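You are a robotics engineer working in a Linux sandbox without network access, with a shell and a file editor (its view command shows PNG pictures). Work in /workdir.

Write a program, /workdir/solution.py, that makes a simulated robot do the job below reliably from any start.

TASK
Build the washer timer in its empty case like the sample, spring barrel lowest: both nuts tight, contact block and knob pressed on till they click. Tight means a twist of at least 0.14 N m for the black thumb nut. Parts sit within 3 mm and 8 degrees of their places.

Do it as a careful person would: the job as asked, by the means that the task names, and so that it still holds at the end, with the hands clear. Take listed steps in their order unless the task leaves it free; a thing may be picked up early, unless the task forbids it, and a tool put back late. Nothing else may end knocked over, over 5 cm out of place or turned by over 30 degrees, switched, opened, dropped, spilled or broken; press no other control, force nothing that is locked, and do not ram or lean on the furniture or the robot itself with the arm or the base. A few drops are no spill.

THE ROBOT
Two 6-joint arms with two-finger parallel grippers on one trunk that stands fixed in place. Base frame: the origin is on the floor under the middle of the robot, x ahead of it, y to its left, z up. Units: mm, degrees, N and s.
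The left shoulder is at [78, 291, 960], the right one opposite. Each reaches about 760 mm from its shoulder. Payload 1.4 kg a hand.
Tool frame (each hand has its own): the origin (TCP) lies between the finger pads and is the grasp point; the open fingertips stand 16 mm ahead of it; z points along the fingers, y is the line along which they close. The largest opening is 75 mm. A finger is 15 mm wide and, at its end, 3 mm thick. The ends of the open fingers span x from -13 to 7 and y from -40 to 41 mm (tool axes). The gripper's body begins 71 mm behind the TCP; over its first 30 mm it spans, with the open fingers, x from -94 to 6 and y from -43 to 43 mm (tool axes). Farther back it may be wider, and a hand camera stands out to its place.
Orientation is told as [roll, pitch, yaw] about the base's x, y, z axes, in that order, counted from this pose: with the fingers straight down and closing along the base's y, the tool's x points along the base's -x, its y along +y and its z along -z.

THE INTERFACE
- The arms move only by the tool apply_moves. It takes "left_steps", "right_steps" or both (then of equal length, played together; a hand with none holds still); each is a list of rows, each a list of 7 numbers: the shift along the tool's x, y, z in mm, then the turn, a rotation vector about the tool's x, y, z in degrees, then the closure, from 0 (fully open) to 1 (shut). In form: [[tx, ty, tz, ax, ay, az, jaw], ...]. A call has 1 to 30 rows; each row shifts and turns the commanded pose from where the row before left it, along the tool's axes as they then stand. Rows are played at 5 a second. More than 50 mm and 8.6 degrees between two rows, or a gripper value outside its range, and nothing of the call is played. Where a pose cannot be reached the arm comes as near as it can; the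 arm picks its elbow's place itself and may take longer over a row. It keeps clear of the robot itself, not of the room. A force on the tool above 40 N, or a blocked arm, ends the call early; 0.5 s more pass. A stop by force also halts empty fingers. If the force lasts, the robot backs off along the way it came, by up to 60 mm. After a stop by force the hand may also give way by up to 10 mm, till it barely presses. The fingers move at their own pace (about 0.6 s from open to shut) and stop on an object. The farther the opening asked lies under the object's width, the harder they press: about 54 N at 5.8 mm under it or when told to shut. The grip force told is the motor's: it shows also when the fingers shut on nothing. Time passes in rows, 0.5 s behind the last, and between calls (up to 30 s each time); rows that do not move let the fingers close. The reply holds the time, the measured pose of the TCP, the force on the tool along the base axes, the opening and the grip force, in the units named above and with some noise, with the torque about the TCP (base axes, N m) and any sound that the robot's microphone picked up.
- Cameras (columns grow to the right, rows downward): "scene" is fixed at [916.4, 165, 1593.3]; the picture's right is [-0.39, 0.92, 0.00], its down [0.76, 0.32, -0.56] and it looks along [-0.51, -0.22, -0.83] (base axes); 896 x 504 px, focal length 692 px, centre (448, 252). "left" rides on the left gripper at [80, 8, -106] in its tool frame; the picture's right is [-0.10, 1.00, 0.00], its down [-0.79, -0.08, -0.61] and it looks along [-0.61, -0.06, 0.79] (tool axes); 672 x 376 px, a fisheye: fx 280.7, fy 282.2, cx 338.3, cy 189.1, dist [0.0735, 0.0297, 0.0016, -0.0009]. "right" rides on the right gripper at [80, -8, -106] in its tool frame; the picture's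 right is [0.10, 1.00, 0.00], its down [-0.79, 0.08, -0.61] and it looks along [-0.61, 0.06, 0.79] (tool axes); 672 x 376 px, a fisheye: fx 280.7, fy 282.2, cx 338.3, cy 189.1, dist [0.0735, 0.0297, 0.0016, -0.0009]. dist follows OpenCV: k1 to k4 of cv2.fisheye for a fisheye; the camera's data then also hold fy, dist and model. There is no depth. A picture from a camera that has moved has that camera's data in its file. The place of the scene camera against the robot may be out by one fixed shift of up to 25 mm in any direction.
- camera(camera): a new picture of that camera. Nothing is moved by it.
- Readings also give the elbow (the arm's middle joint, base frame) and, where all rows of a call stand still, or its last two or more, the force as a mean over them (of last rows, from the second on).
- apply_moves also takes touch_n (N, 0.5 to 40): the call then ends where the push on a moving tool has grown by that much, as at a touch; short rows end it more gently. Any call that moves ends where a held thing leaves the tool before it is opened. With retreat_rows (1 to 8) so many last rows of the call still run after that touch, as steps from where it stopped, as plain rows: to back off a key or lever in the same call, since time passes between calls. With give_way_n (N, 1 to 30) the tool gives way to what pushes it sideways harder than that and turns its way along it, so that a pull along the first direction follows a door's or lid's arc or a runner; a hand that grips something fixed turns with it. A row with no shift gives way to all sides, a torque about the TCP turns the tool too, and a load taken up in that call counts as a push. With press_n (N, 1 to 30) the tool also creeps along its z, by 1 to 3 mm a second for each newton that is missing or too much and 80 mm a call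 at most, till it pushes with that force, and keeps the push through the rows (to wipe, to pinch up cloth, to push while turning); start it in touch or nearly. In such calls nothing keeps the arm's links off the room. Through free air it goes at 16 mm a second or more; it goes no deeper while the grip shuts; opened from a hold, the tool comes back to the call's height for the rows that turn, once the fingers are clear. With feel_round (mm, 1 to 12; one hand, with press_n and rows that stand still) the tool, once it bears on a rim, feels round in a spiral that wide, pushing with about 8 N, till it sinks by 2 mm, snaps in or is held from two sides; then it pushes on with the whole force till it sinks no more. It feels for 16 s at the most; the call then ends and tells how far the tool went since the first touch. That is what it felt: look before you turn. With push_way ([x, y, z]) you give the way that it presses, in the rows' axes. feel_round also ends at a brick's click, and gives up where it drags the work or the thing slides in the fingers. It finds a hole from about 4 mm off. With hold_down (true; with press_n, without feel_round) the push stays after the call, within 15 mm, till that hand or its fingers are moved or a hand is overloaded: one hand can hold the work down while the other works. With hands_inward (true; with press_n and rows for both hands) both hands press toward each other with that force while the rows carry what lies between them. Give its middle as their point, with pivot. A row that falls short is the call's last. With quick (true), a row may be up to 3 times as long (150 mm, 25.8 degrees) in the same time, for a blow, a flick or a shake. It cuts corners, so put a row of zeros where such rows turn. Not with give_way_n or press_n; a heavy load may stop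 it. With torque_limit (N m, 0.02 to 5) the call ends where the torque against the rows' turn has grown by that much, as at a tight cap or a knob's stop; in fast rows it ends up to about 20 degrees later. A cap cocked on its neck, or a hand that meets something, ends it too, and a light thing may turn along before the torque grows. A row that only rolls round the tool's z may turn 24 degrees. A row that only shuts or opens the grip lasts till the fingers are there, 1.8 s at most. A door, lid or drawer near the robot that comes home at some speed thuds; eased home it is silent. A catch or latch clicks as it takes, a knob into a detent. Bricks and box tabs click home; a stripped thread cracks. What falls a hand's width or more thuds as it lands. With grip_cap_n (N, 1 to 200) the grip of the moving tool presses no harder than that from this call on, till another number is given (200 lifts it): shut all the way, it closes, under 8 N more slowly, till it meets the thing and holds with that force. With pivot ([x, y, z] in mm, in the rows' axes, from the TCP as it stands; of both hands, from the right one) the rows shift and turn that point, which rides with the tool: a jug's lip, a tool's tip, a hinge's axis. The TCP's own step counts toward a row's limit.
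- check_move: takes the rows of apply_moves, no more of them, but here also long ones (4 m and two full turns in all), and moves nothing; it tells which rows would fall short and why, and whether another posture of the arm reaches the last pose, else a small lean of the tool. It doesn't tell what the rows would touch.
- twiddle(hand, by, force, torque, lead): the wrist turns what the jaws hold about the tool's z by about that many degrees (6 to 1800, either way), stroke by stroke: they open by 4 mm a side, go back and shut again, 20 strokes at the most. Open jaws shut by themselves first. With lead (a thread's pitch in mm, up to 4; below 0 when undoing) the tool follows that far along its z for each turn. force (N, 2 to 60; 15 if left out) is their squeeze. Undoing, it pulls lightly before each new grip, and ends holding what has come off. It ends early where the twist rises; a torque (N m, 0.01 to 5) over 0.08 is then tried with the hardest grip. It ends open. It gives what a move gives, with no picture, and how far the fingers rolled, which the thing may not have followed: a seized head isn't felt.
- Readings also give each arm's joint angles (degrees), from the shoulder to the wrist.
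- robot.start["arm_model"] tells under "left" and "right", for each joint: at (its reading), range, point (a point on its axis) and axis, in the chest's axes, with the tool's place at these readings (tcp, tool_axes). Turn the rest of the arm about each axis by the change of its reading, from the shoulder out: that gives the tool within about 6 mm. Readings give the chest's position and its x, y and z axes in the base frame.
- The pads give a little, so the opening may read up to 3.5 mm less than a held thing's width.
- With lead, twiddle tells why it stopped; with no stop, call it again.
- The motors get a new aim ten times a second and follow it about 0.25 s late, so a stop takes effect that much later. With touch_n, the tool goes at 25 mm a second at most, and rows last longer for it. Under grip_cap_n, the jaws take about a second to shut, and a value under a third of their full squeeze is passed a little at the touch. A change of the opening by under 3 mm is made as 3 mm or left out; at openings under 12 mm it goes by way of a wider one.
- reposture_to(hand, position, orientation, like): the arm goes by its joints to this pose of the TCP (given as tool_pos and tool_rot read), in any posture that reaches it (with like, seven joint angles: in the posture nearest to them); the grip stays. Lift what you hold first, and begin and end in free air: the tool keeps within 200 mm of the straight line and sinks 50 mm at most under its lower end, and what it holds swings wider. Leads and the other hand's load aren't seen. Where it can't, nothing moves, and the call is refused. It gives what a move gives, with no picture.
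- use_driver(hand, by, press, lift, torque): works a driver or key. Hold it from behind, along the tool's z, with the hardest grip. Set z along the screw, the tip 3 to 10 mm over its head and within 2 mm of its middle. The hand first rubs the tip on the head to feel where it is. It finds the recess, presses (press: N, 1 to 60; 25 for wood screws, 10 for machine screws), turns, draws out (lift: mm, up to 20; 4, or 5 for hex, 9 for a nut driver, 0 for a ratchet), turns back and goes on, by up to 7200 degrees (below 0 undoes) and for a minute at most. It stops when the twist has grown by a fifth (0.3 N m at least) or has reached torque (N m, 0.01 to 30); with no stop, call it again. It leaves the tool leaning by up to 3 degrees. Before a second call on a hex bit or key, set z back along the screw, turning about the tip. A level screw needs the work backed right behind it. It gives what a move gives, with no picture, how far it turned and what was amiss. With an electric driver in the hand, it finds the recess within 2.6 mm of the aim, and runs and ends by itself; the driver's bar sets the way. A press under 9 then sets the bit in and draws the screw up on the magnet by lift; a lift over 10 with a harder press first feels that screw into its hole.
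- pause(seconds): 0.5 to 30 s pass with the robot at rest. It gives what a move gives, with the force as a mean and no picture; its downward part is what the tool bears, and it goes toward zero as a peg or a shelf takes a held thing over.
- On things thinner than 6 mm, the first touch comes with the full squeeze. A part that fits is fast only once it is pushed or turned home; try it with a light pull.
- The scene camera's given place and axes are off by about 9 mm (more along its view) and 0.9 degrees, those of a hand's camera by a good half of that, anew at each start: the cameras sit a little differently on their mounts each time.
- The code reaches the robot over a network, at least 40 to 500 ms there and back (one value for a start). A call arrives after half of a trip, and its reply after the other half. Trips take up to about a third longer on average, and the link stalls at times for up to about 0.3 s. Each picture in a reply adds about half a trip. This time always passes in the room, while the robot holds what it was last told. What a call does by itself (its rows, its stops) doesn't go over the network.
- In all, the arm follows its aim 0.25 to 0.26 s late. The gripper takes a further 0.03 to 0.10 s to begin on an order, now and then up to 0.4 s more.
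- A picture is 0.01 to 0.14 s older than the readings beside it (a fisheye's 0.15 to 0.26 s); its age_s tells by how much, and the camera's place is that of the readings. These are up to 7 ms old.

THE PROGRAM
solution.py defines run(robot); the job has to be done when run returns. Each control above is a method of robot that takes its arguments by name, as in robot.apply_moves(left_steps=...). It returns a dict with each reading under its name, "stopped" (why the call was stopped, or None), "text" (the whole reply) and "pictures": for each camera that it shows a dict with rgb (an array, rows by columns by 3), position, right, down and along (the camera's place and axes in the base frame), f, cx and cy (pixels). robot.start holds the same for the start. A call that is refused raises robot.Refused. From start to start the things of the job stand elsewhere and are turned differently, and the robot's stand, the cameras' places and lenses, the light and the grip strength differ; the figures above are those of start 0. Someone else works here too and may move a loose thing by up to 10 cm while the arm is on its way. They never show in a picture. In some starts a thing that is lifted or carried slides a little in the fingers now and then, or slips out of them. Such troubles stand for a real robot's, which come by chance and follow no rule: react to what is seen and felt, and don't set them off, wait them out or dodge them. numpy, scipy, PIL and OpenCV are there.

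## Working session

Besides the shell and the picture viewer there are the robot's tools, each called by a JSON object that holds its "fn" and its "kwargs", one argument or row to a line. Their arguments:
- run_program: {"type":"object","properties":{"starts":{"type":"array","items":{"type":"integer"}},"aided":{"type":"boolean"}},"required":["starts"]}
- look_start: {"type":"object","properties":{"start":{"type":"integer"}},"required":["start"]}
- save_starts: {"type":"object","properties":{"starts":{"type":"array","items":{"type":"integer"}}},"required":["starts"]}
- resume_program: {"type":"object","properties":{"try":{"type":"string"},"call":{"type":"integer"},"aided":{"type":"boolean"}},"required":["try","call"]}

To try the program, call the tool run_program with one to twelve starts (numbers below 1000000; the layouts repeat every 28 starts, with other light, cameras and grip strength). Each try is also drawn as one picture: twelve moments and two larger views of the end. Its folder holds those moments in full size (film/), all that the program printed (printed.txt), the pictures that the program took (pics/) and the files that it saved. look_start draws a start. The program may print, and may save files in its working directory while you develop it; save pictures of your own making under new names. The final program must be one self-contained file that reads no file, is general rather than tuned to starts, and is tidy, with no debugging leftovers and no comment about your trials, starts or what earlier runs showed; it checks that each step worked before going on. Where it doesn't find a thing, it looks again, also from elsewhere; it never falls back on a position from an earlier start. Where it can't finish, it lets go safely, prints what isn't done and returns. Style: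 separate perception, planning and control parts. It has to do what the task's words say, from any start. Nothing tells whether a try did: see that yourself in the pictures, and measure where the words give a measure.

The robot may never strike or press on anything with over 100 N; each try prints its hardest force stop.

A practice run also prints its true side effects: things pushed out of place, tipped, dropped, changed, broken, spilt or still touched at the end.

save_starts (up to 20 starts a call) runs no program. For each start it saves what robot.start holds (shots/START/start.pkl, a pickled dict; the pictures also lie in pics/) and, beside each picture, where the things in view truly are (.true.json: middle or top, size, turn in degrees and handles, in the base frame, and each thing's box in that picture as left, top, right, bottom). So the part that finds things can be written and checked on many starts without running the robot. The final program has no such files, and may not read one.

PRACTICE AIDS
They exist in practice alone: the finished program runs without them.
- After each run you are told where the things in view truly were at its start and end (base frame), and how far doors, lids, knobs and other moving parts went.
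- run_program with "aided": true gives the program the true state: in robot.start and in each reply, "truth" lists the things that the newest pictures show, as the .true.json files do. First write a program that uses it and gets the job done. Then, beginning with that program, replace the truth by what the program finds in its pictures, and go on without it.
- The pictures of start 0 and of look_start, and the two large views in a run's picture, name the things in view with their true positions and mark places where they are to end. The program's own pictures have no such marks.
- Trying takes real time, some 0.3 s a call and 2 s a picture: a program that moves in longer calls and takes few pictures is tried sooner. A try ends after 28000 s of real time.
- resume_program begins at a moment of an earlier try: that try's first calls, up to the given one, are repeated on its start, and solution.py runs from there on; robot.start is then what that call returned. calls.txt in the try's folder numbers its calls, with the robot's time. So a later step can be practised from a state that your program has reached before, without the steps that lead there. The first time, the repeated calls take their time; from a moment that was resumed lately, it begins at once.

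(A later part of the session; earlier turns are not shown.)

```bash
cd /workdir; cat src/30_kinematics.py src/35_planning.py
```

```text
# ======================================================================================
# Planning: the arms' kinematics
# ======================================================================================

REAL_JOINTS = [0, 1, 3, 4, 5, 6]    # of the seven that the readings list
SHOULDER, ELBOW = 1, 2
PITCHING = np.array([False, True, True, True, False, False])     # the joints with level, parallel axes


class Chain:
    """An arm as its readings describe it, in the robot's base frame."""

    def __init__(self, model, chest):
        self.at = np.array(model["at"])[REAL_JOINTS]
        self.limits = np.array(model["range"])[REAL_JOINTS]
        self.points = np.array(model["point"])[REAL_JOINTS] + chest
        self.axes = unit(np.array(model["axis"])[REAL_JOINTS])
        tool = Rotation.from_matrix(np.array(model["tool_axes"]).T).as_matrix()
        self.tool = frame(tool, np.array(model["tcp"]) + chest)

        wrist = self.points[4] + self.axes[4] * (self.axes[4] @ (self.points[5] - self.points[4]))
        self.wrist, self.roll_axis = moved(inverse(self.tool), wrist), self.axes[5] @ tool
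        plane = np.cross(self.axes[1], UP) + 1j * UP
        shoulder, upper, lower, link = np.diff([*self.points[:4], wrist], axis=0) @ plane
        self.links = shoulder, abs(upper), abs(lower), link / (self.axes[4] @ plane)
        self.zeros = self._angles(self.tool) - self.at

    def walk(self, joints):
        """The tool's pose, and the axis and a point of each joint."""
        turns = turn((joints - self.at)[..., None] * self.axes)
        links = frame(turns, self.points - (turns @ self.points[..., None])[..., 0])
        pose, axes, points = np.broadcast_to(np.eye(4), joints.shape[:-1] + (4, 4)), [], []
        for k in range(6):
            axes.append(pose[..., :3, :3] @ self.axes[k])
            points.append(pose[..., :3, :3] @ self.points[k] + pose[..., :3, 3])
            pose = pose @ links[..., k, :, :]
        return pose @ self.tool, np.stack(axes, -2), np.stack(points, -2)

    def pose(self, joints):
        return self.walk(joints)[0]

    def _angles(self, poses):
        """Each joint's angle, counted from a zero of the arm's geometry."""
        roll_axis = poses[..., :3, :3] @ self.roll_axis
        wrist = poses[..., :3, :3] @ self.wrist + poses[..., :3, 3] - self.points[0]
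        outward = unit(wrist * (1, 1, 0))
        pitch_axis = np.cross(UP, outward)
        swing_axis = unit(np.cross(pitch_axis, roll_axis))

        def in_plane(vector):
            return np.sum(vector * outward, -1) + 1j * vector[..., 2]

        def about(axis, first, second):
            return np.arctan2(np.sum(axis * np.cross(first, second), -1), np.sum(first * second, -1))

        shoulder, upper, lower, link = self.links
        span = in_plane(wrist) - link * in_plane(swing_axis) - shoulder
        bend = np.arccos(np.clip((np.abs(span) ** 2 - upper ** 2 - lower ** 2) / (2 * upper * lower), -1, 0.995))
        rise = np.angle(span) - np.angle(upper + lower * np.exp(-1j * bend))
        return np.degrees(np.stack([
            np.arctan2(outward[..., 1], outward[..., 0]) * np.sign(self.axes[0, 2]), -rise, bend,
            rise - bend - np.angle(in_plane(swing_axis)), about(swing_axis, pitch_axis, roll_axis),
            about(roll_axis, swing_axis, poses[..., :3, 0])], -1))

    def solve(self, poses):
        """The elbow-up joints for the poses; the arm is stretched towards those out of its reach."""
        middle = self.limits.mean(1)
        return middle + wrapped(self._angles(poses) - self.zeros - middle)


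class ArmModel:
    """Where the fingers truly are for given joint readings; learnt from the hand's pictures.

    The state holds a step of the arm's stand, an offset for each joint, the sag of four joints under
    the hand's weight, a step of the tool, and a last step that is forgotten as the arm moves on.
    """
    STAND, OFFSET, SAG, TOOL, LOCAL = slice(0, 6), slice(6, 12), slice(12, 16), slice(16, 22), slice(22, 28)
    LOCAL_DOUBT = spread(0.9, 0.25)

    def __init__(self, chain, stand):
        self.chain = chain
        self.shoulder = frame(origin=chain.points[1])
        self.stand, self.shoulder_at = stand, moved(stand, chain.points[0])
        self.state = np.zeros(28)
        self.doubt = np.diag(np.r_[[20] * 3, [1.5] * 3, 1, 1, 1.5, 3, 3, 3, [1.5] * 4, [1.5] * 3, [0.6] * 3,
                                   np.zeros(6)] ** 2)
        self.doubt[self.LOCAL, self.LOCAL] = self.LOCAL_DOUBT
        self.seen_at = None

    def _memory(self, joints):
        if self.seen_at is None:
            return np.zeros(joints.shape[:-1])
        return np.exp(-0.5 * (length(joints - self.seen_at) / 25) ** 2 - 0.03)

    def _errors(self, joints, state=None):
        """The true stand, what is to be added to the joint readings, and the step of the tool."""
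        if state is None:
            state = np.tile(self.state, joints.shape[:-1] + (1,))
            state[..., self.LOCAL] *= self._memory(joints)[..., None]
        read, axes, points = self.chain.walk(joints)
        weight_at = moved(read, [(-44, 0, -120)])
        offset = state[..., self.OFFSET].copy()
        offset[..., 1:5] += state[..., self.SAG] * np.cross(axes, weight_at - points)[..., 1:5, 2] / 300
        stand = self.stand @ self.shoulder @ nudge(state[..., self.STAND]) @ inverse(self.shoulder)
        return stand, offset, nudge(state[..., self.TOOL] + state[..., self.LOCAL])

    def tool(self, joints, state=None):
        """The tool's pose in the case frame."""
        stand, offset, step = self._errors(joints, state)
        return stand @ self.chain.pose(joints + offset) @ step

    def joints_for(self, poses, rounds=3):
        """The joint readings at which the tool is at the poses."""
        joints = self.chain.at
        for _ in range(rounds):
            stand, offset, step = self._errors(joints)
            joints = self.chain.solve(inverse(stand) @ poses @ inverse(step)) - offset
        return joints

    def _slopes(self, joints, state):
        poses = self.tool(joints, state + np.vstack([np.zeros(28), 1e-3 * np.eye(28)]))
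        return poses[0], step_of(inverse(poses[0]) @ poses[1:]).T * 1e3

    def _carried_to(self, joints):
        keep = np.ones(28)
        keep[self.LOCAL] = memory = self._memory(joints)
        doubt = self.doubt * np.outer(keep, keep)
        doubt[self.LOCAL, self.LOCAL] += (1 - memory ** 2) * self.LOCAL_DOUBT
        return self.state * keep, doubt

    def doubt_at(self, joints):
        """The covariance of the tool's pose as a step in its own frame."""
        state, doubt = self._carried_to(joints)
        slopes = self._slopes(joints, state)[1]
        return slopes @ doubt @ slopes.T

    def learn(self, joints, tool, information, jolt=0.0):
        """Takes in a measured tool pose; the higher the jolt, the more of the error is taken as passing."""
        noise = np.linalg.inv(information + 1e-6 * np.eye(6)) + spread(0.1, 0.04)
        before, doubt = self._carried_to(joints)
        doubt[self.LOCAL, self.LOCAL] += jolt * self.LOCAL_DOUBT
        state = before
        for _ in range(4):
            pose, slopes = self._slopes(joints, state)
            gain = doubt @ slopes.T @ np.linalg.inv(slopes @ doubt @ slopes.T + noise)
            state = before + gain @ (step_of(inverse(pose) @ tool) + slopes @ (state - before))
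        doubt = doubt - gain @ slopes @ doubt
        self.state, self.doubt, self.seen_at = state, (doubt + doubt.T) / 2, joints.copy()



# ======================================================================================
# Planning: room for the hand, grips and routes
# ======================================================================================

class Relief:
    """The heights of the things on the table, each widened by several margins."""
    MARGINS = (1.5, 3, 5, 8, 22)
    CRAMP = np.array([np.inf, 5, 2, 0.7, 0, 0])     # the cost of keeping only so many of the margins
    CORNER, SIZE = np.array([-400, -500]), np.array([700, 1200])
    CLUTTER = Solid([(130, 300, -500, 700, 0, 35, "unknown")])

    def __init__(self, bodies, part=None):
        """The pin or shaft that goes through the part is left out."""
        height = np.full(self.SIZE[::-1], -20, np.float32)
        hulls = [moved(pose, hull) for solid, pose in (*bodies, (self.CLUTTER, HERE)) for hull in solid.hulls()]
        for hull in sorted(hulls, key=lambda points: points[:, 2].max()):
            if hull[:, 2].max() > 0.5:
                cv2.fillConvexPoly(height, cv2.convexHull(self._cells(hull)), float(hull[:, 2].max()))
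        if part is not None and part.round:
            cv2.circle(height, self._cells(part.seat[:3, 3]).tolist(), int(part.widths[0] / 2 - 1), -20, -1)
        discs = (cv2.getStructuringElement(cv2.MORPH_ELLIPSE, (2 * int(m) + 1,) * 2) for m in self.MARGINS)
        self.layers = np.stack([cv2.dilate(height, disc) for disc in discs], -1)
        self.layers[..., -1] = np.maximum(self.layers[..., -1], 12)

    def _cells(self, points):
        return np.clip(np.round(points[..., :2]) - self.CORNER, 0, self.SIZE - 1).astype(np.int32)

    def depths(self, points):
        """How deep a set of points lies in the things, for each margin."""
        cells = self._cells(points)
        return (self.layers[cells[..., 1], cells[..., 0]] - points[..., 2:].astype(np.float32)).max(-2)

    def cramp(self, points):
        return self.CRAMP[(self.depths(points) < -1).sum(-1)]

    def rise(self, points):
        """How far a set of points has to be raised to move sideways freely."""
        return np.maximum(self.depths(points)[..., -1] + 8, 0)


def strain(model, tools):
    """The cost of the arm's posture at tool poses; inf where it cannot or should not go."""
    joints = model.joints_for(tools, rounds=2)
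    elbow = joints[..., ELBOW] + min(model.state[model.OFFSET][ELBOW], 0)
    spare = np.minimum(joints - model.chain.limits[:, 0], model.chain.limits[:, 1] - joints).min(-1)
    outriggers = moved(inverse(model.stand) @ tools, [(80, 0, -106), (-44, 0, -166), (-94, 0, -90)])
    off_trunk = (outriggers[..., 0] > 165).all(-1)
    cost = (np.maximum(48 - elbow, 0) / 10) ** 2 + (np.maximum(15 - spare, 0) / 8) ** 2
    cost += ((joints[..., 4] - 90) / 50) ** 2
    return np.where((elbow > 28) & (elbow < 150) & (spare > 5) & off_trunk, cost, np.inf)


def above_ground(tools, hand):
    """The tool poses, raised where the hand would reach into the mat or the table."""
    lowest = np.sum(tools[..., None, 2, :3] * hand, -1).min(-1) + tools[..., 2, 3]
    return shifted(tools, np.maximum(ground_at(tools[..., :3, 3]) + 0.2 - lowest, 0)[..., None] * UP)


def pose_costs(model, tools, openings, relief):
    """What it costs to bring the hand down to each tool pose; inf where that cannot be done."""
    flat, openings = tools.reshape(-1, 4, 4), np.broadcast_to(openings, tools.shape[:-2]).ravel()
    costs = np.full(len(flat), np.inf)
    steep = np.flatnonzero((flat[:, 2, 2] < -0.6) & (np.abs(flat[:, 2, 1]) < 0.4))
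    for k in np.array_split(steep, len(steep) // 600 + 1):
        cost = strain(model, flat[k])
        k, cost = k[np.isfinite(cost)], cost[np.isfinite(cost)]
        if len(k):
            hand = hand_points(openings[k])
            low = above_ground(flat[k], hand)
            points = moved(low, hand)
            high = shifted(low, np.maximum(relief.rise(points), 30)[:, None] * UP)
            tilt = np.degrees(np.arcsin(-low[:, 2, 0]))
            cost = np.maximum(cost, strain(model, high)) + relief.cramp(points) + ((tilt - 10) / 28) ** 2
            cost += (np.maximum(18 - points[:, SHUT_HAND[:, 3] == 0, 2].min(1), 0) / 10) ** 2
            costs[k] = np.where(low[:, 2, 3] - flat[k, 2, 3] < 4, cost, np.inf)
    return costs.reshape(tools.shape[:-2])


@dataclass
class Transfer:
    """One arm takes a part with one grip and puts it somewhere."""
    side: str
    grip: np.ndarray        # the tool in the part's frame
    width: float
    start: np.ndarray       # the part's poses
    end: np.ndarray
    final: bool             # the end is the part's seat
    cost: float             # of the whole route


TRANSFER_COST = 3.0
FINGER_ROOM = 12.0      # how much wider than a part the fingers open around it


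def turns_of(part):
    return ALL_ROUND if part.round else HERE[None]


def grip_costs(part, places, models, relief):
    """The costs of holding a part, by place, arm, turn and grip."""
    tools = places[:, None, None] @ turns_of(part)[:, None] @ part.grips
    return np.stack([pose_costs(model, tools, part.widths + FINGER_ROOM, relief) for model in models.values()], 1)


def resting_places(part, relief):
    """Poses in which a part can be put down on the mat between two transfers."""
    grid = ground_grid((-140, -130), (50, 270), 10).reshape(-1, 3)
    spots = []
    for spot in grid[relief.depths(grid[:, None] + 36 * ALL_ROUND[:, :3, 0] * np.tile([1, 0.5], 18)[:, None])[:, 3] < 0]:
        if all(length(spot - other) > 45 for other in spots):
            spots.append(spot)
    spots = upright(np.reshape(spots, (-1, 3)))
    if part.round:
        return spots
    stances = [LYING, LEANING] if part.kind == "block" else [HERE]
    places = (spots[:, None, None] @ ALL_ROUND[::2, None] @ np.array(stances)).reshape(-1, 4, 4)
    outline = moved(places, part.solid.points[::4])
    return places[(relief.depths(outline)[:, 3] < 0) & (ground_at(outline) == 0).all(-1)]


def plan_transfer(part, models, relief, shunned=(), aside=False):
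    """The first transfer of the cheapest route of a part to its seat; None if there is no route.

    models holds the ArmModel of each side; shunned lists earlier transfers that went wrong; aside asks
    for a route by way of a resting place.
    """
    sides, turns = list(models), turns_of(part)
    places = np.array([part.pose, part.seat])
    costs = grip_costs(part, places, models, relief)
    if not part.round:
        square = np.abs(part.grips[:, :2, 1]).max(1) > 0.99
        awkward = (length(part.grips[:, :2, 3]) / 30) ** 2 + (part.kind == "block") * (part.grips[:, 2, 0] / 0.55) ** 4
        costs[1] += np.where(square, awkward, np.inf)
    for transfer in shunned:
        for place, failed in enumerate((transfer.start, transfer.end)):
            off = step_of(inverse(failed @ transfer.grip) @ places[place] @ turns[:, None] @ part.grips)
            costs[place, sides.index(transfer.side)] += 2 * np.exp(-(length(off) / 25) ** 2)
    if aside or costs.min(2).sum(0).min() > TRANSFER_COST + 2:
        rests = resting_places(part, relief)
        rests = rests[length(step_of(inverse(part.pose) @ rests)) > 15]
        places = np.concatenate([places, rests])
        costs = np.concatenate([costs, grip_costs(part, rests, models, relief)])

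    best = costs.min(2)
    to_go = np.where(np.arange(len(places)) == 1, 0, np.inf)
    for _ in range(3):
        onward = (best + to_go[:, None, None]).min(0)
        to_go = np.minimum(to_go, (best + onward).min((1, 2)) + TRANSFER_COST)
    totals = best[0] + best + to_go[:, None, None] + TRANSFER_COST
    totals[:1 + aside] = np.inf
    if not np.isfinite(totals.min()):
        return None
    place, side, grip = np.unravel_index(totals.argmin(), totals.shape)
    start, end = (places[k] @ turns[costs[k, side, :, grip].argmin()] for k in (0, place))
    return Transfer(sides[side], part.grips[grip], part.widths[grip], start, end, place == 1, totals.min())


@dataclass
class Strokes:
    """How an arm turns a nut: with one grip, from the first heading down to the last."""
    side: str
    grip: np.ndarray
    first: float
    last: float


def plan_strokes(nut, models, relief):
    """The longest strokes that an arm can make on a nut on its stud; None if there are none."""
    headings = np.arange(-360.0, 360, 5)
    grips = pinches(5.5)
    tools = turned(nut.seat, headings)[:, None] @ grips
    best, strokes = 0, None
    for side, model in models.items():
        costs = pose_costs(model, tools, nut.widths[0] + FINGER_ROOM, relief)
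        for grip, cost in zip(grips, costs.T):
            for steps in range(6, 37, 2):
                worst = np.lib.stride_tricks.sliding_window_view(cost, steps + 1).max(1)
                worth = steps / (worst.min() + 4)
                if worth > best:
                    best, strokes = worth, Strokes(side, grip, *headings[worst.argmin() + np.array([steps, 0])])
    return strokes


def plan_view(model, mount, relief, target, distance, elevation, swing=0.0):
    """A tool pose whose camera looks at a target as nearly as the arm allows from a distance and an elevation;
    swing turns the line of sight away from that from the shoulder."""
    bearing = np.degrees(np.arctan2(*(target - model.shoulder_at)[1::-1])) + swing
    changes = np.stack(np.meshgrid(np.arange(-40, 301, 20), np.arange(-30, 21, 5), np.arange(-60, 61, 10)), -1)
    farther, steeper, aside = changes.reshape(-1, 3).T
    axes = tool_axes(np.degrees(np.arcsin(mount[2, 2])) - elevation - steeper, bearing + aside)
    tools = frame(axes, target - (distance + farther)[:, None] * (axes @ mount[:3, 2]) - axes @ mount[:3, 3])
    costs = strain(model, tools) + (farther / 50) ** 2 + (steeper / 10) ** 2 + (aside / 20) ** 2
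    for k in np.argsort(costs):
        if not relief.rise(moved(raised(tools[k], -25), hand_points(FULL_OPENING))):
            return tools[k]
```

```bash
cd /workdir; cat src/50_arm.py src/70_job.py
```

```text
# ======================================================================================
# Control: one arm with its gripper and camera
# ======================================================================================

class Trouble(Exception):
    """A step did not go as planned."""


def read_pose(reply, side):
    axes = Rotation.from_euler("xyz", reply[f"{side}_tool_rot"], degrees=True).as_matrix()
    return frame(axes @ FINGERS_DOWN, reply[f"{side}_tool_pos"])


class Arm:
    """Moves an arm through the friction of its joints.

    A joint trails its aim by a lag that depends on the way it runs. The aims are set that much ahead,
    and the lags are learnt from where the joints come to rest.
    """
    LAG = np.array([0.7, 1.4, 0.95, 0.9, 0.9, 0.85])
    FLEX = np.array([0.08, 0.07, 0.04, 0.15, 0.08, 0.13])     # reading ahead of the link, per degree of lag
    PLAY = np.array([0.17, 0, 0, 0, 0.08, 0])                 # the same, by backlash
    STIFFNESS = np.array([1400.0, 1400, 1400, 175, 175, 175])  # N mm per degree of lag

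    def __init__(self, robot, side):
        start = robot.start
        self.robot, self.side = robot, side
        self.chain = Chain(start["arm_model"][side], np.round(start["chest position"], -1))
        self.model = None
        self.told_mount = inverse(read_pose(start, side)) @ Picture(start["pictures"][side]).told
        self.mount = self.told_mount
        self.lag = np.array([-self.LAG, self.LAG])
        self.closure = 0.0
        self.aim = None
        self.clicked = False    # the last sound of a push fit was that of going home
        self._read(start)

    # -- readings

    def _set_joints(self, read):
        lag = np.zeros(6) if self.aim is None else self.aim - read
        self.read_joints = read
        self.joints = read - self.FLEX * lag - self.PLAY * np.tanh(lag / 0.12)

    def _read(self, reply):
        self._set_joints(self.chain.solve(read_pose(reply, self.side)))
        self.reply, self.opening = reply, reply[f"{self.side}_width"]
        for sound in re.findall(r"\b(snap|click|pop)", reply["text"].partition("heard:")[2].partition("\n")[0]):
            self.clicked = sound != "pop"

    @property
    def tool(self):
        return self.model.tool(self.joints)

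    def miss(self, goal, point=FINGERTIP):
        """From a point of the tool to where it would be at the goal."""
        return moved(goal, point) - moved(self.tool, point)

    # -- commands

    def _rows(self, aims):
        poses = self.chain.pose(np.vstack([self.aim, aims]))
        return step_of(inverse(poses[:-1]) @ poses[1:])

    def _cut(self, aims, longest):
        """The aims with more put in between wherever a row would be too long."""
        for _ in range(4):
            rows = self._rows(aims)
            cuts = 1 + (np.maximum(length(rows[:, :3]) / 48, length(rows[:, 3:]) / 8.3) / longest).astype(int)
            aims = np.vstack([np.linspace(a, b, n + 1)[1:] for a, b, n in zip([self.aim, *aims], aims, cuts)])
        return aims

    def send(self, steps, aim, **options):
        """Plays steps of the commanded pose, which end at the aim (None if that is not known)."""
        rows = [[*map(float, step), self.closure] for step in steps]
        reply = self.robot.apply_moves(**{f"{self.side}_steps": rows}, **options)
        self.aim = None if reply["stopped"] or "out of reach" in reply["text"] else aim
        self._read(reply)
        return self.aim is not None

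    def play(self, aims, **options):
        """Commands a list of joint aims; tells whether all were played."""
        aims = self._cut(np.array(aims), 3 if options.get("quick") else 1)
        batches = (aims[k:k + 30] for k in range(0, len(aims), 30))
        return all(self.send(self._rows(batch), batch[-1], **options) for batch in batches)

    def take_command(self):
        """Sets the aim to where the arm stands, if it is not known."""
        if self.aim is None:
            aim = self.joints + self.lag.mean(0)
            pose = self.chain.pose(aim)
            angles = Rotation.from_matrix(pose[:3, :3] @ FINGERS_DOWN).as_euler("xyz", degrees=True)
            reply = self.robot.reposture_to(hand=self.side, position=pose[:3, 3].tolist(),
                                            orientation=angles.tolist(), like=np.insert(aim, 2, 0).tolist())
            self.aim = aim
            self._read(reply)

    def aims_for(self, path):
        """The aims that run the joints along a path, and the way in which each joint runs last."""
        self.take_command()
        aims, before, way = [], self.joints, np.zeros(6)
        lag = np.clip(self.aim - self.joints, *self.lag)
        for joints in path:
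            running = np.abs(joints - before) > 0.03
            way = np.where(running, np.sign(joints - before), way)
            lag = np.where(running, np.where(way > 0, self.lag[1], self.lag[0]), lag)
            if not aims and np.abs(before + lag - self.aim).max() > 0.3:
                aims.append(before + lag)
            aims.append(joints + lag)
            before = np.where(running, joints, before)
        return np.array(aims), way

    def follow(self, path, free=True, **options):
        """Runs the joints along a path; free says that nothing should be in the way."""
        path = np.clip(path, *(self.chain.limits + (2.5, -2.5)).T)
        for _ in range(3):
            start, (aims, way) = self.joints, self.aims_for(path)
            done = self.play([*aims, aims[-1]], **options)
            short = path[-1] - self.joints
            if not free:
                return done
            if done and np.abs(short).max() < 2.5:
                lesson = np.clip(short, -0.6, 0.6) * (way * (path[-1] - start) > 0.6)
                self.lag += lesson * np.where([way < 0, way > 0], 0.4, 0.1)
                return True
            note("  short", short)  #DBG
            self.aim = None
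            if self.reply["stopped"]:
                break
            path = path[length(path - self.joints).argmin():]
        raise Trouble(f"the {self.side} arm did not get where it was sent")

    def line(self, goal, pace):
        """Joints along the straight way to a tool pose, slowing down towards its end."""
        step = step_of(inverse(self.tool) @ goal)
        count = int(np.ceil(max(length(step[:3]), 4 * length(step[3:])) / pace)) + 1
        share = 1 - np.linspace(1, 0, count + 1)[1:] ** 1.4
        return self.model.joints_for(between(self.tool, goal, share))

    def glide(self, goal, pace=12.0, **options):
        return self.follow(self.line(goal, pace), **options)

    def lift(self, height):
        """Goes straight up with the three joints that cannot sway the hand sideways."""
        path = self.line(raised(self.tool, height), pace=15)
        self.follow(np.where(PITCHING, path, self.joints))

    def swing(self, joints, rise=None):
        """Goes to a posture through free air; rise tells for tool poses how much higher they have to be."""
        count = int(np.ceil(np.abs(joints - self.joints).max() / 5.5)) + 2
        share = (1 - np.cos(np.linspace(0, np.pi, count + 1)[1:, None])) / 2
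        path = self.joints + share * (joints - self.joints)
        if rise is not None:
            apart = np.abs(np.arange(count) - np.arange(count)[:, None])
            for _ in range(2):
                tools = self.model.tool(path)
                lever = length((tools[:, :3, 3] - self.model.shoulder_at)[:, :2])
                path[:, SHOULDER] -= np.degrees((rise(tools) - 15 * np.maximum(apart - 1, 0)).max(1) / lever)
        self.follow(np.vstack([path, joints]))

    def rates(self, point):
        """How a point of the tool moves per degree of each joint, one row a joint."""
        poses = self.model.tool(self.joints + np.vstack([np.zeros(6), 0.01 * np.eye(6)]))
        places = moved(poses, [point])[:, 0]
        return (places[1:] - places[0]) / 0.01

    def downward(self):
        """The steps of the joints that lower the tool by a millimetre."""
        here, lower = self.model.joints_for(raised(self.tool, np.array([[0], [-1]])))
        return (lower - here) * PITCHING

    def deepen(self, depth):
        """Goes on downwards from the last aim."""
        self.take_command()
        self.play(self.aim + np.outer([depth / 2, depth, depth], self.downward()))

    def dip(self, point, target, depth, may_roll=False):
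        """Brings a point of the tool to a target close by and then straight down.

        The base joint is too coarse for this, so the wrist makes the sideways step.
        """
        rates, miss = self.rates(point), target - moved(self.tool, point)
        axes = self.chain.walk(self.joints)[1] @ self.model.stand[:3, :3].T
        across = axes[SHOULDER]
        used = [1, 2, 3]
        if may_roll and abs(rates[5] @ across) > max(0.35, abs(miss @ across) / 5):
            used.append(5)
        elif abs(miss @ across) > 0.5:
            used.append(4)
        over, down = np.zeros(6), self.downward()
        over[used] = (*miss, 0) @ np.linalg.pinv(np.c_[rates, axes @ across][used])
        path = [over * (share, share, share, share, 1, 1) for share in (0.3, 0.7)]
        path += [over + down * step for step in np.linspace(0, depth, 2 + int(depth / 2.5))]
        self.follow(self.joints + path, free=False)

    def load(self, point, force):
        """The lags with which the joints press a point of the tool with a force."""
        return np.degrees(self.rates(point) @ force) / self.STIFFNESS * (1 + self.FLEX)

    def choose_opening(self, opening):
        """Sets the opening that the fingers take during the next move."""
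        self.closure = float(np.clip(1 - opening / FULL_OPENING, 0, 1))

    def set_opening(self, opening, **options):
        self.choose_opening(opening)
        self.send(np.zeros((1, 6)), self.aim, **options)

    # -- the camera

    def snap(self):
        """A picture of the hand's camera."""
        picture = Picture(self.robot.camera(camera=self.side)["pictures"][self.side])
        self._set_joints(self.chain.solve(picture.told @ inverse(self.told_mount)))
        picture.joints, picture.opening = self.joints, self.opening
        return picture

    def pose_picture(self, picture):
        picture.pose = self.model.tool(picture.joints) @ self.mount
        picture.hidden[:] = 0
        picture.hide_hand(self.mount, picture.opening)

    def camera_doubt(self, joints):
        to_camera = adjoint(inverse(self.mount))
        return to_camera @ self.model.doubt_at(joints) @ to_camera.T

    def learn(self, picture, fit, jolt=0.0):
        to_camera = adjoint(inverse(self.mount))
        information = to_camera.T @ fit.information @ to_camera
        self.model.learn(picture.joints, fit.pose @ inverse(self.mount), information, jolt)
        picture.pose = self.model.tool(picture.joints) @ self.mount



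# ======================================================================================
# The job
# ======================================================================================

class Job:
    """Decides what is done next, and by which hand."""

    def __init__(self, robot):
        self.robot, self.world = robot, World()
        self.hands = {side: Hand(robot, side, self.world) for side in ("left", "right")}
        self.scene_pose = None

    def models(self):
        return {side: hand.arm.model for side, hand in self.hands.items()}

    def park(self, but=None):
        for hand in self.hands.values():
            if hand is not but:
                hand.park()

    def ready(self, side):
        """The hand of that side, calibrated, with the other one out of its way."""
        hand = self.hands[side]
        self.park(but=hand)
        if not hand.calibrated:
            hand.calibrate()
        return hand

    def scene_picture(self):
        self.park()
        picture = Picture(self.robot.camera(camera="scene")["pictures"]["scene"])
        picture.pose = self.scene_pose
        return picture

    def find_case(self):
        picture = self.scene_picture()
        stand = find_case(picture)
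        picture.pose = stand @ picture.told
        to_camera = adjoint(inverse(picture.pose))
        fit = search_camera(picture, to_camera @ spread((4, 4, 20), (1, 1, 1.5)) @ to_camera.T, FURNITURE)
        if fit.support < 0.5:
            raise Trouble("the case is not to be seen")
        picture.pose = self.scene_pose = fit.pose
        for hand in self.hands.values():
            hand.arm.model = ArmModel(hand.arm.chain, stand)
        self.world.survey(picture)
        note("survey", *(f"{p.name[:5]}" + ("?" if p.pose is None else f"{p.pose[:2, 3].round()}{p.score:.2f}") for p in self.world.parts))  #DBG

    def search(self, part):
        """Looks for a part with the scene camera and then with the hands."""
        self.world.resurvey(self.scene_picture())
        for target in ((-60, 150, 0), (-60, -100, 0), (-60, 330, 0), (0, 0, FLOOR), (40, 150, 0)):
            if part.pose is None:
                side = min(self.hands, key=lambda s: length(self.models()[s].shoulder_at - target))
                hand = self.ready(side)
                hand.go_to_view(np.array(target), 260, 62)
                self.world.survey(hand.look(), anywhere=True)
        if part.pose is None:
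            self.world.false_leads.clear()
            raise Lost(f"the {part.name} is nowhere to be seen")

    def plan(self, part, shunned, aside=False):
        while True:
            transfer = plan_transfer(part, self.models(), Relief(self.world.bodies(part), part), shunned, aside)
            sides = list(self.hands) if transfer is None else [transfer.side]
            fresh = [side for side in sides if not self.hands[side].calibrated]
            if not fresh:
                return transfer
            self.ready(fresh[0])

    def recover(self, hand, transfer):
        """Frees a hand after a step went wrong."""
        if hand.part is not None:
            try:
                hand.check_hold()
                hand.put_down(transfer.start)
            except Lost:
                hand.let_go(None)
        hand.rise(least=25)

    def is_seated(self, hand, part, transfer):
        """Looks if a part is at its seat; one that is not there in full gets the pose in which it is seen."""
        height = hand.height_of(part)
        if height is None:
            hand.go_to_view(part.seat[:3, 3], 170, 55)
            height = hand.height_of(part)
        part.pose = None if height is None else raised(part.seat, max(height, 0))
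        if height is None or part.fastening == "click" and not hand.arm.clicked:
            return False
        return height < (7 if part.fastening == "thread" else 2.2)

    def bring(self, part):
        """Brings a part to its seat."""
        shunned = []
        for _ in range(12):
            if part.pose is None:
                self.search(part)
            transfer = self.plan(part, shunned)
            if transfer is None:
                raise Trouble(f"no hand can take the {part.name}")
            hand, at_seat = self.ready(transfer.side), False
            note(f"== {part.name} {transfer.side} {transfer.cost:.0f}", transfer.start[:3, 3], desc(transfer.start @ transfer.grip), transfer.end[:3, 3], desc(transfer.end @ transfer.grip))  #DBG
            try:
                hand.take(part, transfer)
                if transfer.final:
                    hand.bring_over(transfer.end)
                    at_seat = True
                    hand.build_in(transfer.end)
                else:
                    hand.put_down(transfer.end)
            except Trouble as trouble:
                print(trouble)
                at_seat &= isinstance(trouble, Lost) or hand.part is None
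                if isinstance(trouble, Lost):
                    part.pose = None
                if not isinstance(trouble, (Lost, Moved)):
                    shunned.append(transfer)
                self.recover(hand, transfer)
            if at_seat and self.is_seated(hand, part, transfer):
                return
        raise Trouble(f"the {part.name} could not be built in")

    def tighten(self, nut):
        strokes = plan_strokes(nut, self.models(), Relief(self.world.bodies(nut), nut))
        hand = self.ready(strokes.side)
        note("strokes", strokes.side, desc(strokes.grip), strokes.first, strokes.last)  #DBG
        hand.screw_down(nut, strokes)
        nut.pose = nut.seat
        hand.height_of(nut)

    def build(self):
        if self.scene_pose is None:
            self.find_case()
        for part in self.world.parts:
            if part.done: continue
            if ONLY and not any(name in part.name for name in ONLY): continue  #DBG
            checkpoint(self, part.name)  #DBG
            self.bring(part)
            if part.fastening == "thread":
                self.tighten(part)
            part.done = True


def run(robot):
    job = Job(robot)
    try:
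        job.build()
    except Trouble as trouble:
        print("not done:", trouble)
    job.park()
```

```bash
cd /workdir; cat src/60_hand.py
```

```text
# ======================================================================================
# Control: what a hand can do with the parts
# ======================================================================================

class Lost(Trouble):
    """A part is not where it was thought to be."""


class Moved(Trouble):
    """A part was found somewhere else."""


def squared(held, solid):
    """How a part lies in the hand once the pads have shut on it."""
    across = held[:3, np.abs(held[1, :3]).argmax()]
    axes = Rotation.align_vectors((0, np.sign(across[1]), 0), across)[0].as_matrix()
    held = frame(axes, FINGERTIP - axes @ FINGERTIP) @ held
    return shifted(held, (0, -moved(held, solid.middle)[1], 0))


class Hand:
    """An arm that looks at the parts, takes them and builds them in."""
    PARKED = np.array([-55.0, -5, 95, 70, 90, 0])
    PECKS = ((0, 0), (0, 0), (-1.5, 0), (1.5, 0), (0, 0), (-3, 0), (3, 0), (0, 1.4), (0, -1.4), (0, 0),
             (1.6, 1.6), (-1.6, -1.6), (1.6, -1.6), (-1.6, 1.6))      # along and across the camera's view

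    def __init__(self, robot, side, world):
        self.arm, self.world = Arm(robot, side), world
        self.calibrated = False
        self.part = None
        self.held = None        # the part in the tool frame
        self.width = 0.0        # of the part, between the fingers

    # -- getting about

    def outline(self):
        """Points over the hand and what it holds, in the tool frame."""
        points = hand_points(max(self.arm.opening, FULL_OPENING * (1 - self.arm.closure)))
        return points if self.part is None else np.vstack([points, moved(self.held, self.part.solid.points[::3])])

    def rise_needed(self):
        """A function that tells for tool poses how much higher the hand has to be to move sideways."""
        relief, points = Relief(self.world.bodies(self.part)), self.outline()
        return lambda tools: relief.rise(moved(tools, points))

    def rise(self, least=0.0):
        height = max(self.rise_needed()(self.arm.tool), least)
        if height > 3:
            self.arm.lift(height)

    def travel(self, goal, least=0.0):
        """Goes to a clear place over a goal, at least so much higher."""
        self.rise()
        rise = self.rise_needed()
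        self.arm.swing(self.arm.model.joints_for(raised(goal, max(rise(goal), least))), rise)

    def park(self):
        """Gets out of the other arm's way."""
        if np.abs(self.arm.joints - self.PARKED).max() > 5:
            if self.arm.model is None:
                self.arm.swing(self.PARKED)
            else:
                self.rise()
                self.arm.swing(self.PARKED, self.rise_needed())

    # -- looking

    def locate(self, picture, wide=False):
        """Learns where the hand is from a picture that shows the case; returns the fit if it does."""
        arm, others = self.arm, self.world.loose_bodies()
        arm.pose_picture(picture)
        doubt = arm.camera_doubt(picture.joints)
        fit = Fit(picture.pose) if wide else fit_camera(picture, doubt, others, (8, 5, 3, 2, 1.5))
        if wide or fit.count > 200 and fit.support < 0.4:
            fit = search_camera(picture, doubt * (1 if wide else 4), others)
        step = step_of(inverse(picture.pose) @ fit.pose)
        surprise = step @ np.linalg.solve(doubt + np.linalg.inv(fit.information + 1e-6 * np.eye(6)), step)
        before = arm.miss(HERE)  #DBG
        if fit.support < 0.4 or fit.count < 80 or surprise > (400 if fit.support * fit.count > 300 else 60):
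            note(f"     cam rejected {fit.support:.2f}/{fit.count} s{surprise:.0f}")  #DBG
            return None
        arm.learn(picture, fit, jolt=max(surprise - 15, 0) / 50)
        note(f"     cam {fit.support:.2f}/{fit.count} s{surprise:.0f}", before - arm.miss(HERE))  #DBG
        return fit

    def look(self):
        """Takes a picture and learns from it where the hand is."""
        picture = self.arm.snap()
        if self.part is not None:
            self.part.pose = self.arm.tool @ self.held
        self.locate(picture)
        return picture

    def go_to_view(self, target, distance, elevation, swing=0.0):
        view = plan_view(self.arm.model, self.arm.mount, Relief(self.world.bodies()), target, distance, elevation, swing)
        self.travel(view)

    def calibrate(self):
        """Learns the errors of the arm and of its camera's mount from three views of the case."""
        arm, pictures, fits = self.arm, [], []
        arm.choose_opening(FULL_OPENING)
        for view in ((300, 50, 0), (260, 44, -35), (230, 36, 35)):
            self.go_to_view(np.array([0, -20, FLOOR]), *view)
            pictures.append(arm.snap())
            fits.append(self.locate(pictures[-1], wide=True))
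        mount = fit_mount(pictures, arm.told_mount)
        note("mount", step_of(inverse(arm.told_mount) @ mount.pose), mount.support)  #DBG
        if not any(fits) or mount.support < 0.25:
            raise Trouble(f"the {arm.side} camera does not show the case and the fingers")
        arm.mount, arm.model = mount.pose, ArmModel(arm.chain, arm.model.stand)
        for picture, fit in zip(pictures, fits):
            if fit is not None:
                arm.learn(picture, fit)
        self.calibrated = True

    def sight(self, picture, part, expected):
        """The pose of a part that should lie about where it is expected."""
        others, middle = self.world.bodies(part), moved(expected, part.solid.middle)
        close, all_round = ([0], [0]) if part.round else (np.r_[-12:13:3], np.r_[0:360:6])
        for yaws, reach in ((close, 20), (all_round, 120)):
            score, pose = sight_part(picture, part, turned(expected, yaws), around(middle, reach), others)[0]
            note(f"   sight {score:.2f}", pose[:3, 3] - expected[:3, 3])  #DBG
            fit = self.measure(picture, part, pose)
            if score * fit.support > 0.15:
                part.pose = fit.pose
                step = step_of(inverse(expected) @ fit.pose)
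                if length(step[:3]) < 12 and length(step[3:]) < 12:
                    return fit.pose
                part.pose = self.world.settled(part, fit.pose)
                raise Moved(f"the {part.name} lies elsewhere")
        self.world.false_leads.append((part.name, middle))
        raise Lost(f"the {part.name} is not where it was seen")

    def measure(self, picture, part, pose):
        """Fits a part that rests on something at about that pose."""
        arm, rest = self.arm, self.world.settled(part, pose)
        ground = ground_at(moved(pose, part.corners))
        askew = rest[2, 3] < 7 and ground.min() < ground.max()
        ray = unit(moved(pose, part.solid.middle) - picture.pose[:3, 3])
        start = shifted(pose if askew else frame(rest[:3, :3], pose[:3, 3]), ray * (rest - pose)[2, 3] / ray[2])
        sink = np.sqrt(arm.tool[2, :3] @ arm.model.doubt_at(arm.joints)[:3, :3] @ arm.tool[2, :3])
        lean = 7 if askew else 0.5
        doubt = along_own_axes(start, spread((4, 4, sink / 2 + askew), (lean, lean, 0.01 if part.round else 3)))
        fits = [fit_thing(picture, part.solid, start @ frame(origin=(0, along, 0)), doubt, self.world.bodies(part),
                          (6, 4, 3, 2, 1.5), part.teeth) for along in ((0, -4, 4) if part.kind == "plate" else (0,))]
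        fit = max(fits, key=lambda fit: fit.support)
        note(f"   fit {fit.support:.2f}/{fit.count} sink {sink:.1f}", fit.pose[:3, 3] - pose[:3, 3], fit.pose[:3, 3], f"lean {lean_of(fit.pose):.0f}")  #DBG
        return fit

    def look_again(self, part, pose):
        """Measures a part once more after a short move."""
        picture = self.arm.snap()
        seen = inverse(self.arm.tool) @ pose
        self.locate(picture)
        fit = self.measure(picture, part, self.arm.tool @ seen)
        if fit.support < 0.2:
            raise Moved(f"the {part.name} has shifted")
        return fit.pose

    def look_at_held(self):
        """Learns where the hand is and how the part lies in it, which may have slid."""
        self.check_hold()
        picture, part, tool = self.look(), self.part, self.arm.tool
        to_part = adjoint(inverse(self.held)) @ adjoint(frame(origin=FINGERTIP))
        steady = spread((0.5, 0.3, 0.3), (0.3, 0.5, 0.3))
        slid = spread((1, 0.3, 1), (0.3, 4, 0.3)) + along_own_axes(tool, spread((0, 0, 4), 0))
        fits = [fit_thing(picture, part.solid, tool @ self.held, to_part @ doubt @ to_part.T,
                          self.world.bodies(part), reaches, part.teeth)
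                for doubt, reaches in ((steady, (3, 2, 1.5)), (slid, (12, 8, 5, 3, 2, 1.5)))]
        fit = fits[bool(fits[1].support > 1.25 * fits[0].support + 0.05)]
        note(f"   held {fits[0].support:.2f},{fits[1].support:.2f}/{fit.count}", step_of(inverse(tool @ self.held) @ fit.pose), "SLID" * (fit is fits[1]))  #DBG
        if fit.support > 0.1:
            self.held = inverse(tool) @ fit.pose

    # -- taking and putting down

    def check_hold(self):
        if not -5.5 < self.arm.opening - self.width < 3:
            raise Lost(f"the {self.part.name} is not between the fingers")

    def widest_opening(self, part, tool, least):
        """How far the fingers can open at a tool pose without coming near other things."""
        openings = np.minimum(least + np.arange(0, 21, 4), FULL_OPENING)
        cramp = Relief(self.world.bodies(part), part).cramp(moved(tool, hand_points(openings)))
        return openings[np.cumprod(cramp[1:] == 0).sum()]

    def reach_round(self, part, pose, grip):
        """Sets the open fingers down on both sides of a part; returns its pose."""
        arm = self.arm
        for _ in range(4):
            top = moved(pose, part.corners)[:, 2].max()
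            hover = np.clip(top + 4 - moved(pose @ grip, FINGERTIP)[2], 10, 22)
            arm.glide(raised(pose @ grip, hover), pace=15)
            pose = self.look_again(part, pose)
            arm.dip(FINGERTIP, moved(pose @ grip, FINGERTIP) + 4 * UP, 5 if part.hub else 4)
            for _ in range(2):
                if arm.miss(pose @ grip)[2] < -1.2:
                    note(f"  deepen {arm.miss(pose @ grip)[2]:.1f}")  #DBG
                    arm.deepen(min(0.5 - arm.miss(pose @ grip)[2], 6))
            pose = self.look_again(part, pose)
            ahead, aside, deep = arm.miss(pose @ grip) @ level_axes(arm.tool)
            note(f"  at grip: ahead {ahead:.1f} aside {aside:.1f} deep {deep:.1f} open {arm.opening:.0f}")  #DBG
            if abs(ahead) < (2.8 if part.round else 4) and abs(aside) < 5 and -3 < deep < 6:
                return pose
            arm.lift(hover + 10)
        raise Trouble(f"the fingers do not get round the {part.name}")

    def take(self, part, transfer):
        arm, start = self.arm, transfer.start
        opening = transfer.width + FINGER_ROOM
        tool = above_ground(start @ transfer.grip, hand_points(opening))
        arm.choose_opening(opening if part.hub else self.widest_opening(part, tool, opening))
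        self.travel(tool, least=50)
        pose = self.reach_round(part, self.sight(self.look(), part, start), inverse(start) @ tool)
        self.held = squared(inverse(arm.tool) @ pose, part.solid)
        self.part, self.width = part, transfer.width
        arm.set_opening(0, grip_cap_n=200)
        note("  shut", arm.opening, arm.reply[arm.side + "_grasp_force"])  #DBG
        self.check_hold()
        self.rise(least=25)

    def let_go(self, pose):
        """Opens the fingers, leaves the part at a pose, and rises."""
        self.arm.set_opening(self.widest_opening(self.part, self.arm.tool, self.width + 9))
        self.part.pose, self.part = pose, None
        self.rise(least=45)

    def height_over(self, pose):
        return (self.arm.tool @ self.held)[2, 3] - pose[2, 3]

    def lower_to(self, pose):
        """Brings the held part down until it rests at a pose."""
        goal = above_ground(pose @ inverse(self.held), hand_points(self.width))
        if self.height_over(pose) > 14:
            self.arm.glide(raised(goal, 8), free=False)
        self.arm.glide(raised(goal, -2), pace=5, free=False)
        self.check_hold()
        note("  lowered", step_of(inverse(pose) @ self.arm.tool @ self.held))  #DBG

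    def put_down(self, pose):
        self.travel(pose @ inverse(self.held), least=35)
        self.look_at_held()
        self.lower_to(pose)
        self.let_go(self.world.settled(self.part, self.arm.tool @ self.held))

    # -- building in

    def bring_over(self, seat):
        self.travel(raised(seat, self.part.entry) @ inverse(self.held), least=25)
        self.look_at_held()

    def thread_on(self, seat):
        """Gets the held part onto its pin, stud or shaft, or into its pocket, by light dips."""
        arm, part = self.arm, self.part
        for peck in self.PECKS:
            arm.glide(raised(seat, part.entry + 4.5) @ inverse(self.held), pace=9)
            self.look_at_held()
            note("  hover", step_of(inverse(raised(seat, part.entry)) @ arm.tool @ self.held))  #DBG
            target = seat[:3, 3] + level_axes(arm.tool) @ (*peck, part.entry + 1)
            arm.dip(self.held[:3, 3], target, 8, may_roll=part.round)
            if not arm.clicked and self.height_over(seat) > part.entry - 2.5:
                arm.deepen(3)
            self.check_hold()
            note("  peck", step_of(inverse(raised(seat, part.entry)) @ arm.tool @ self.held))  #DBG
            if arm.clicked or self.height_over(seat) < part.entry - 2.5:
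                return
            arm.lift(14)
        raise Trouble(f"the {part.name} does not go on")

    def press(self, seat):
        """Pushes the held part down harder and harder until it clicks."""
        arm, point = self.arm, self.held[:3, 3]
        arm.take_command()
        per_newton, rest = arm.load(point, -UP), arm.aim
        for force in np.arange(4.0, 25, 4):
            done = arm.play(rest + np.outer([force - 2, force, force], per_newton))
            note(f"  press {force}", step_of(inverse(seat) @ arm.tool @ self.held), arm.reply[arm.side + "_force"])  #DBG
            if arm.clicked or not done:
                break
        if done:
            arm.play(rest + np.outer(np.linspace(force, 0, 4)[1:], per_newton))
        note(f"  eased", step_of(inverse(seat) @ arm.tool @ self.held), arm.reply[arm.side + "_force"])  #DBG
        return arm.clicked

    def build_in(self, seat):
        part, self.arm.clicked = self.part, False
        self.thread_on(seat)
        if part.fastening == "click":
            if not self.press(seat):
                raise Trouble(f"the {part.name} does not click")
        elif not part.fastening:
            self.lower_to(seat)
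        self.let_go(raised(seat, 4.6 * (part.fastening == "thread")))

    def height_of(self, part):
        """How far a part is seen to stand over its seat; None if it is not seen there."""
        picture, others = self.look(), self.world.bodies(part)
        doubt = spread((0.4, 0.4, 1.5), (1.5, 1.5, 0.3))
        fits = [fit_thing(picture, part.solid, raised(part.seat, height), doubt, others, (4, 3, 2, 1.5), part.teeth)
                for height in np.arange(0, part.entry + 1, 2.5)]
        fit = max(fits, key=lambda fit: fit.support * fit.count)
        height = fit.pose[2, 3] - part.seat[2, 3]
        note(f"  check {fit.support:.2f}/{fit.count} height {height:.1f} lean {lean_of(fit.pose):.0f}", *(f"{f.support:.1f}" for f in fits[:8]))  #DBG
        return height if fit.support > 0.25 and fit.count > 15 else None

    def screw_down(self, nut, strokes):
        arm, width = self.arm, nut.widths[0]
        axis = inverse(strokes.grip)[:3, 3]

        def tools(headings, height=0.0):
            return raised(turned(nut.seat, headings) @ strokes.grip, height)

        def arc(first, last, height):
            headings = np.linspace(first, last, int(abs(last - first) / 14) + 2)
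            return arm.model.joints_for(tools(headings, height))

        arm.choose_opening(width + FINGER_ROOM)
        self.travel(tools(strokes.last))
        for heading in (strokes.last, (strokes.first + strokes.last) / 2):
            arm.swing(arm.model.joints_for(tools(heading, 25)))
            self.look()
        span = strokes.first - strokes.last
        arm.follow(arc(strokes.first - span / 2, strokes.first, 18))
        self.look()
        for count in range(int(8.5 * 360 / span)):
            arm.dip(axis, nut.seat[:3, 3] + 6 * UP, 6, may_roll=True)
            m0 = moved(arm.tool, axis) - nut.seat[:3, 3]  #DBG
            arm.set_opening(0, grip_cap_n=30)
            w = arm.opening  #DBG
            arm.follow(arc(strokes.first, strokes.last, 0)[1:], free=False, quick=True)
            note(f"  stroke {count} {span * (count + 1) / 360:.1f}", m0, w, moved(arm.tool, axis) - nut.seat[:3, 3], "lag", None if arm.aim is None else arm.aim - arm.read_joints, "M", arm.reply[arm.side + "_wrist_torque"], *extra(arm.reply))  #DBG
            arm.set_opening(width + FINGER_ROOM)
            arm.follow(np.vstack([arc(strokes.last, strokes.last, 9)[:1], arc(strokes.last, strokes.first, 18)]), quick=True)
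        self.rise(least=30)
```

```bash
cd /workdir; grep -v ' cam ' runs/019_start0/printed.txt | cut -c1-260
```

```text
305|865 S 20>-40 grip 10 lim 0.1: yaw [(53.0, 801.0)] got to -39 [-0.5 0.3 1.0] [-0.5 0.3 -0.1] M [-0.01, -0.08, 0.07] [-0.03, -0.05, 0.12] lag [0.4 1.5 -1.1 0.9 1.2 1.4] 8.7
312|879 S 20>-40 grip 10 lim 0.1: yaw [(50.0, 801.0)] got to -39 [-0.3 1.5 -4.0] [-3.2 2.4 -3.2] M [-0.07, 0.04, 0.0] [0.01, -0.02, 0.08] lag [0.4 1.9 -2.3 1.4 1.5 1.4] 12.0
319|893 S 20>-40 grip 10 lim 0.1: yaw [(39.0, 801.0)] got to -39 [-2.3 2.1 -3.9] [-2.3 1.9 -2.8] M [-0.05, 0.02, -0.02] [0.01, -0.05, 0.09] lag [0.4 1.8 -1.9 1.1 1.4 1.3] 10.5
326|906 S 20>-30 grip 10 lim 0: yaw [(38.0, 801.0)] got to -29 [-0.3 0.6 -0.1] [-2.9 1.2 -2.9] M [-0.04, 0.06, -0.02] [0.0, -0.05, 0.14] lag [0.4 -2.1 -1.7 0.9 1.3 1.5] 9.8
333|919 S 20>-30 grip 20 lim 0: yaw [(38.0, 801.0)] got to -29 [-1.7 1.9 -0.4] [-1.2 0.3 -2.5] M [-0.03, 0.01, -0.05] [-0.05, 0.02, 0.17] lag [0.4 -2.3 1.2 1.0 1.2 1.4] 16.0
340|932 S 20>-30 grip 30 lim 0.14: yaw [(38.0, 801.0)] got to -29 [-0.2 1.6 -3.7] [-2.8 1.4 -3.3] M [-0.15, -0.19, 0.0] [-0.03, -0.04, 0.14] lag [0.5 -2.1 -1.8 1.1 1.6 1.5] 31.6
347|944 S 20>-30 grip 30 lim 0.2: yaw [(27.0, 801.0)] got to -29 [-1.5 1.5 -4.0] [-1.9 0.7 -3.6] M [-0.09, -0.09, -0.04] [0.0, -0.02, 0.17] lag [0.5 -2.4 -1.2 0.7 1.3 1.5] 26.7
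354|958 S 20>-30 grip 30 lim 0.28: yaw [(26.0, 801.0)] got to -29 [-0.0 0.5 -2.1] [-0.5 0.3 -2.6] M [0.05, -0.03, -0.06] [0.05, -0.02, 0.09] lag [0.5 -2.4 1.0 1.3 1.3 1.4] 26.8
361|970 S 20>-30 grip 30 lim 0: yaw [(26.0, 801.0)] got to -29 [-0.8 1.6 0.8] [-3.4 1.5 -3.2] M [-0.16, 0.01, 0.07] [0.03, -0.06, 0.11] lag [0.6 -2.3 -1.4 0.6 1.7 1.4] 26.0
368|983 S 20>-30 grip 42 lim 0.28: yaw [(25.0, 801.0)] got to -29 [0.0 0.6 -0.1] [-1.1 0.4 -1.7] M [0.05, -0.09, -0.01] [0.0, -0.02, 0.19] lag [0.5 -2.5 -0.8 0.6 1.5 1.7] 38.2
375|995 S 20>-30 grip 42 lim 0: yaw [(23.0, 801.0)] got to -29 [-1.2 0.8 1.0] [-1.1 0.1 -0.2] M [-0.1, 0.06, -0.04] [0.04, -0.02, 0.17] lag [0.4 -2.5 -0.2 -0.2 1.1 1.7] 37.7
382|1006 S 20>-30 grip 54 lim 0.36: yaw [(22.0, 801.0)] got to -27 [-2.4 1.2 -3.4] [-3.1 1.1 -3.2] M [-0.17, 0.26, -0.03] [-0.04, 0.04, 0.5] lag [0.6 -2.6 -0.4 -0.2 2.2 3.4] 54.0
389|1019 S 20>-30 grip 54 lim 0: yaw [(9.0, 801.0)] got to -27 [-0.9 1.0 -0.6] [-2.0 0.5 -0.5] M [-0.13, 0.01, -0.03] [0.0, 0.09, 0.48] lag [0.5 -2.3 -0.8 0.2 1.7 3.1] 53.5
396|1030 S -30>20 grip 10 lim 0: yaw [(8.0, 801.0)] got to 20 [-1.9 1.2 0.4] [4.4 0.9 -0.5] M [-0.01, 0.05, 0.01] [0.02, -0.04, -0.05] lag [-0.5 1.4 -0.9 1.8 -1.2 -1.1] 9.7
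403|1042 S -30>20 grip 20 lim 0: yaw [(8.0, 801.0)] got to 20 [-1.5 0.5 -0.4] [3.7 0.8 -0.1] M [0.08, 0.06, 0.04] [0.01, 0.01, -0.13] lag [-0.4 1.4 -0.8 1.5 -1.0 -1.4] 18.5
410|1055 S -30>20 grip 30 lim 0: yaw [(8.0, 801.0)] got to 19 [-2.0 -1.1 0.8] [5.3 1.1 0.7] M [-0.01, 0.13, -0.01] [-0.01, 0.06, -0.22] lag [-0.6 1.6 -1.2 2.1 -1.3 -2.1] 27.7
417|1067 S -30>20 grip 42 lim 0: yaw [(9.0, 801.0)] got to 19 [-0.3 -0.7 1.3] [6.9 1.3 2.1] M [-0.03, 0.07, 0.02] [0.0, 0.08, -0.25] lag [-0.7 1.5 -0.7 2.0 -1.4 -2.3] 35.4
424|1079 S -30>20 grip 54 lim 0: yaw [(10.0, 801.0)] got to 19 [-0.7 0.0 1.4] [0.4 0.2 1.8] M [-0.06, 0.09, 0.13] [-0.09, 0.21, -0.15] lag [-0.2 1.6 -0.4 0.5 -1.0 -2.3] 54.2
431|1093 S -70>20 grip 30 lim 0.08: yaw [(46.0, 801.0)] got to 20 [0.2 0.1 1.2] [0.4 -0.5 -0.1] M [-0.19, 0.08, 0.08] [0.05, 0.14, -0.09] lag [-0.1 1.8 -1.0 1.1 -0.7 -1.4] 26.5
438|1109 S -70>20 grip 30 lim 0.14: yaw [(136.0, 801.0)] got to 20 [-4.7 1.4 -5.5] [-1.4 -0.8 -3.1] M [-0.17, -0.01, 0.06] [0.04, -0.01, -0.08] lag [-0.1 1.5 -0.4 0.4 -1.0 -1.3] 26.4
445|1124 S -70>20 grip 30 lim 0.2: yaw [(-131.0, 801.0)] got to 19 [-2.6 1.2 -4.2] [-1.3 -1.2 -3.2] M [0.03, 0.12, 0.07] [0.01, 0.16, -0.09] lag [-0.2 1.9 -1.6 1.5 -1.5 -1.6] 32.2
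452|1138 S 20>-70 grip 30 lim 0.08: yaw [(-39.0, 802.0)] got to -69 [-1.1 1.5 -0.2] [0.4 0.9 -0.5] M [0.04, -0.02, 0.01] [-0.12, 0.06, 0.07] lag [0.3 2.5 -2.3 2.1 1.5 2.2] 26.1
459|1154 S 20>-70 grip 30 lim 0.14: yaw [(-123.0, 801.0)] got to -70 [-1.1 0.9 -1.6] [-0.5 1.1 -3.7] M [-0.11, -0.01, -0.02] [-0.08, 0.11, 0.01] lag [0.3 1.1 0.5 -0.1 1.1 1.7] 26.2
466|1169 S 20>-70 grip 30 lim 0.2: yaw [(145.0, 801.0)] got to -69 [-6.9 3.2 -5.4] [-1.1 2.0 -4.3] M [-0.18, 0.0, 0.0] [-0.12, 0.02, 0.07] lag [0.4 2.0 -1.3 1.2 1.9 2.2] 26.1
473|1185 S 20>-70 grip 30 lim 0.2: yaw [(55.0, 801.0)] got to -69 [-0.4 1.0 -1.0] [2.5 -3.1 -1.0] M [-0.13, -0.19, -0.02] [0.05, -0.07, 0.31] lag [0.7 2.4 -2.2 3.0 1.7 2.7] 31.5
480|1201 S 20>-70 grip 30 lim 0.2: yaw [(28.0, 801.0)] got to -69 [-2.4 1.1 -5.6] [2.8 -3.8 -3.4] M [-0.03, 0.06, -0.03] [-0.06, 0.02, 0.25] lag [0.7 1.8 -1.6 2.8 1.6 2.2] 25.8
481|1201 [(23.0, 801.0)]
481|1201 END pics 27
```

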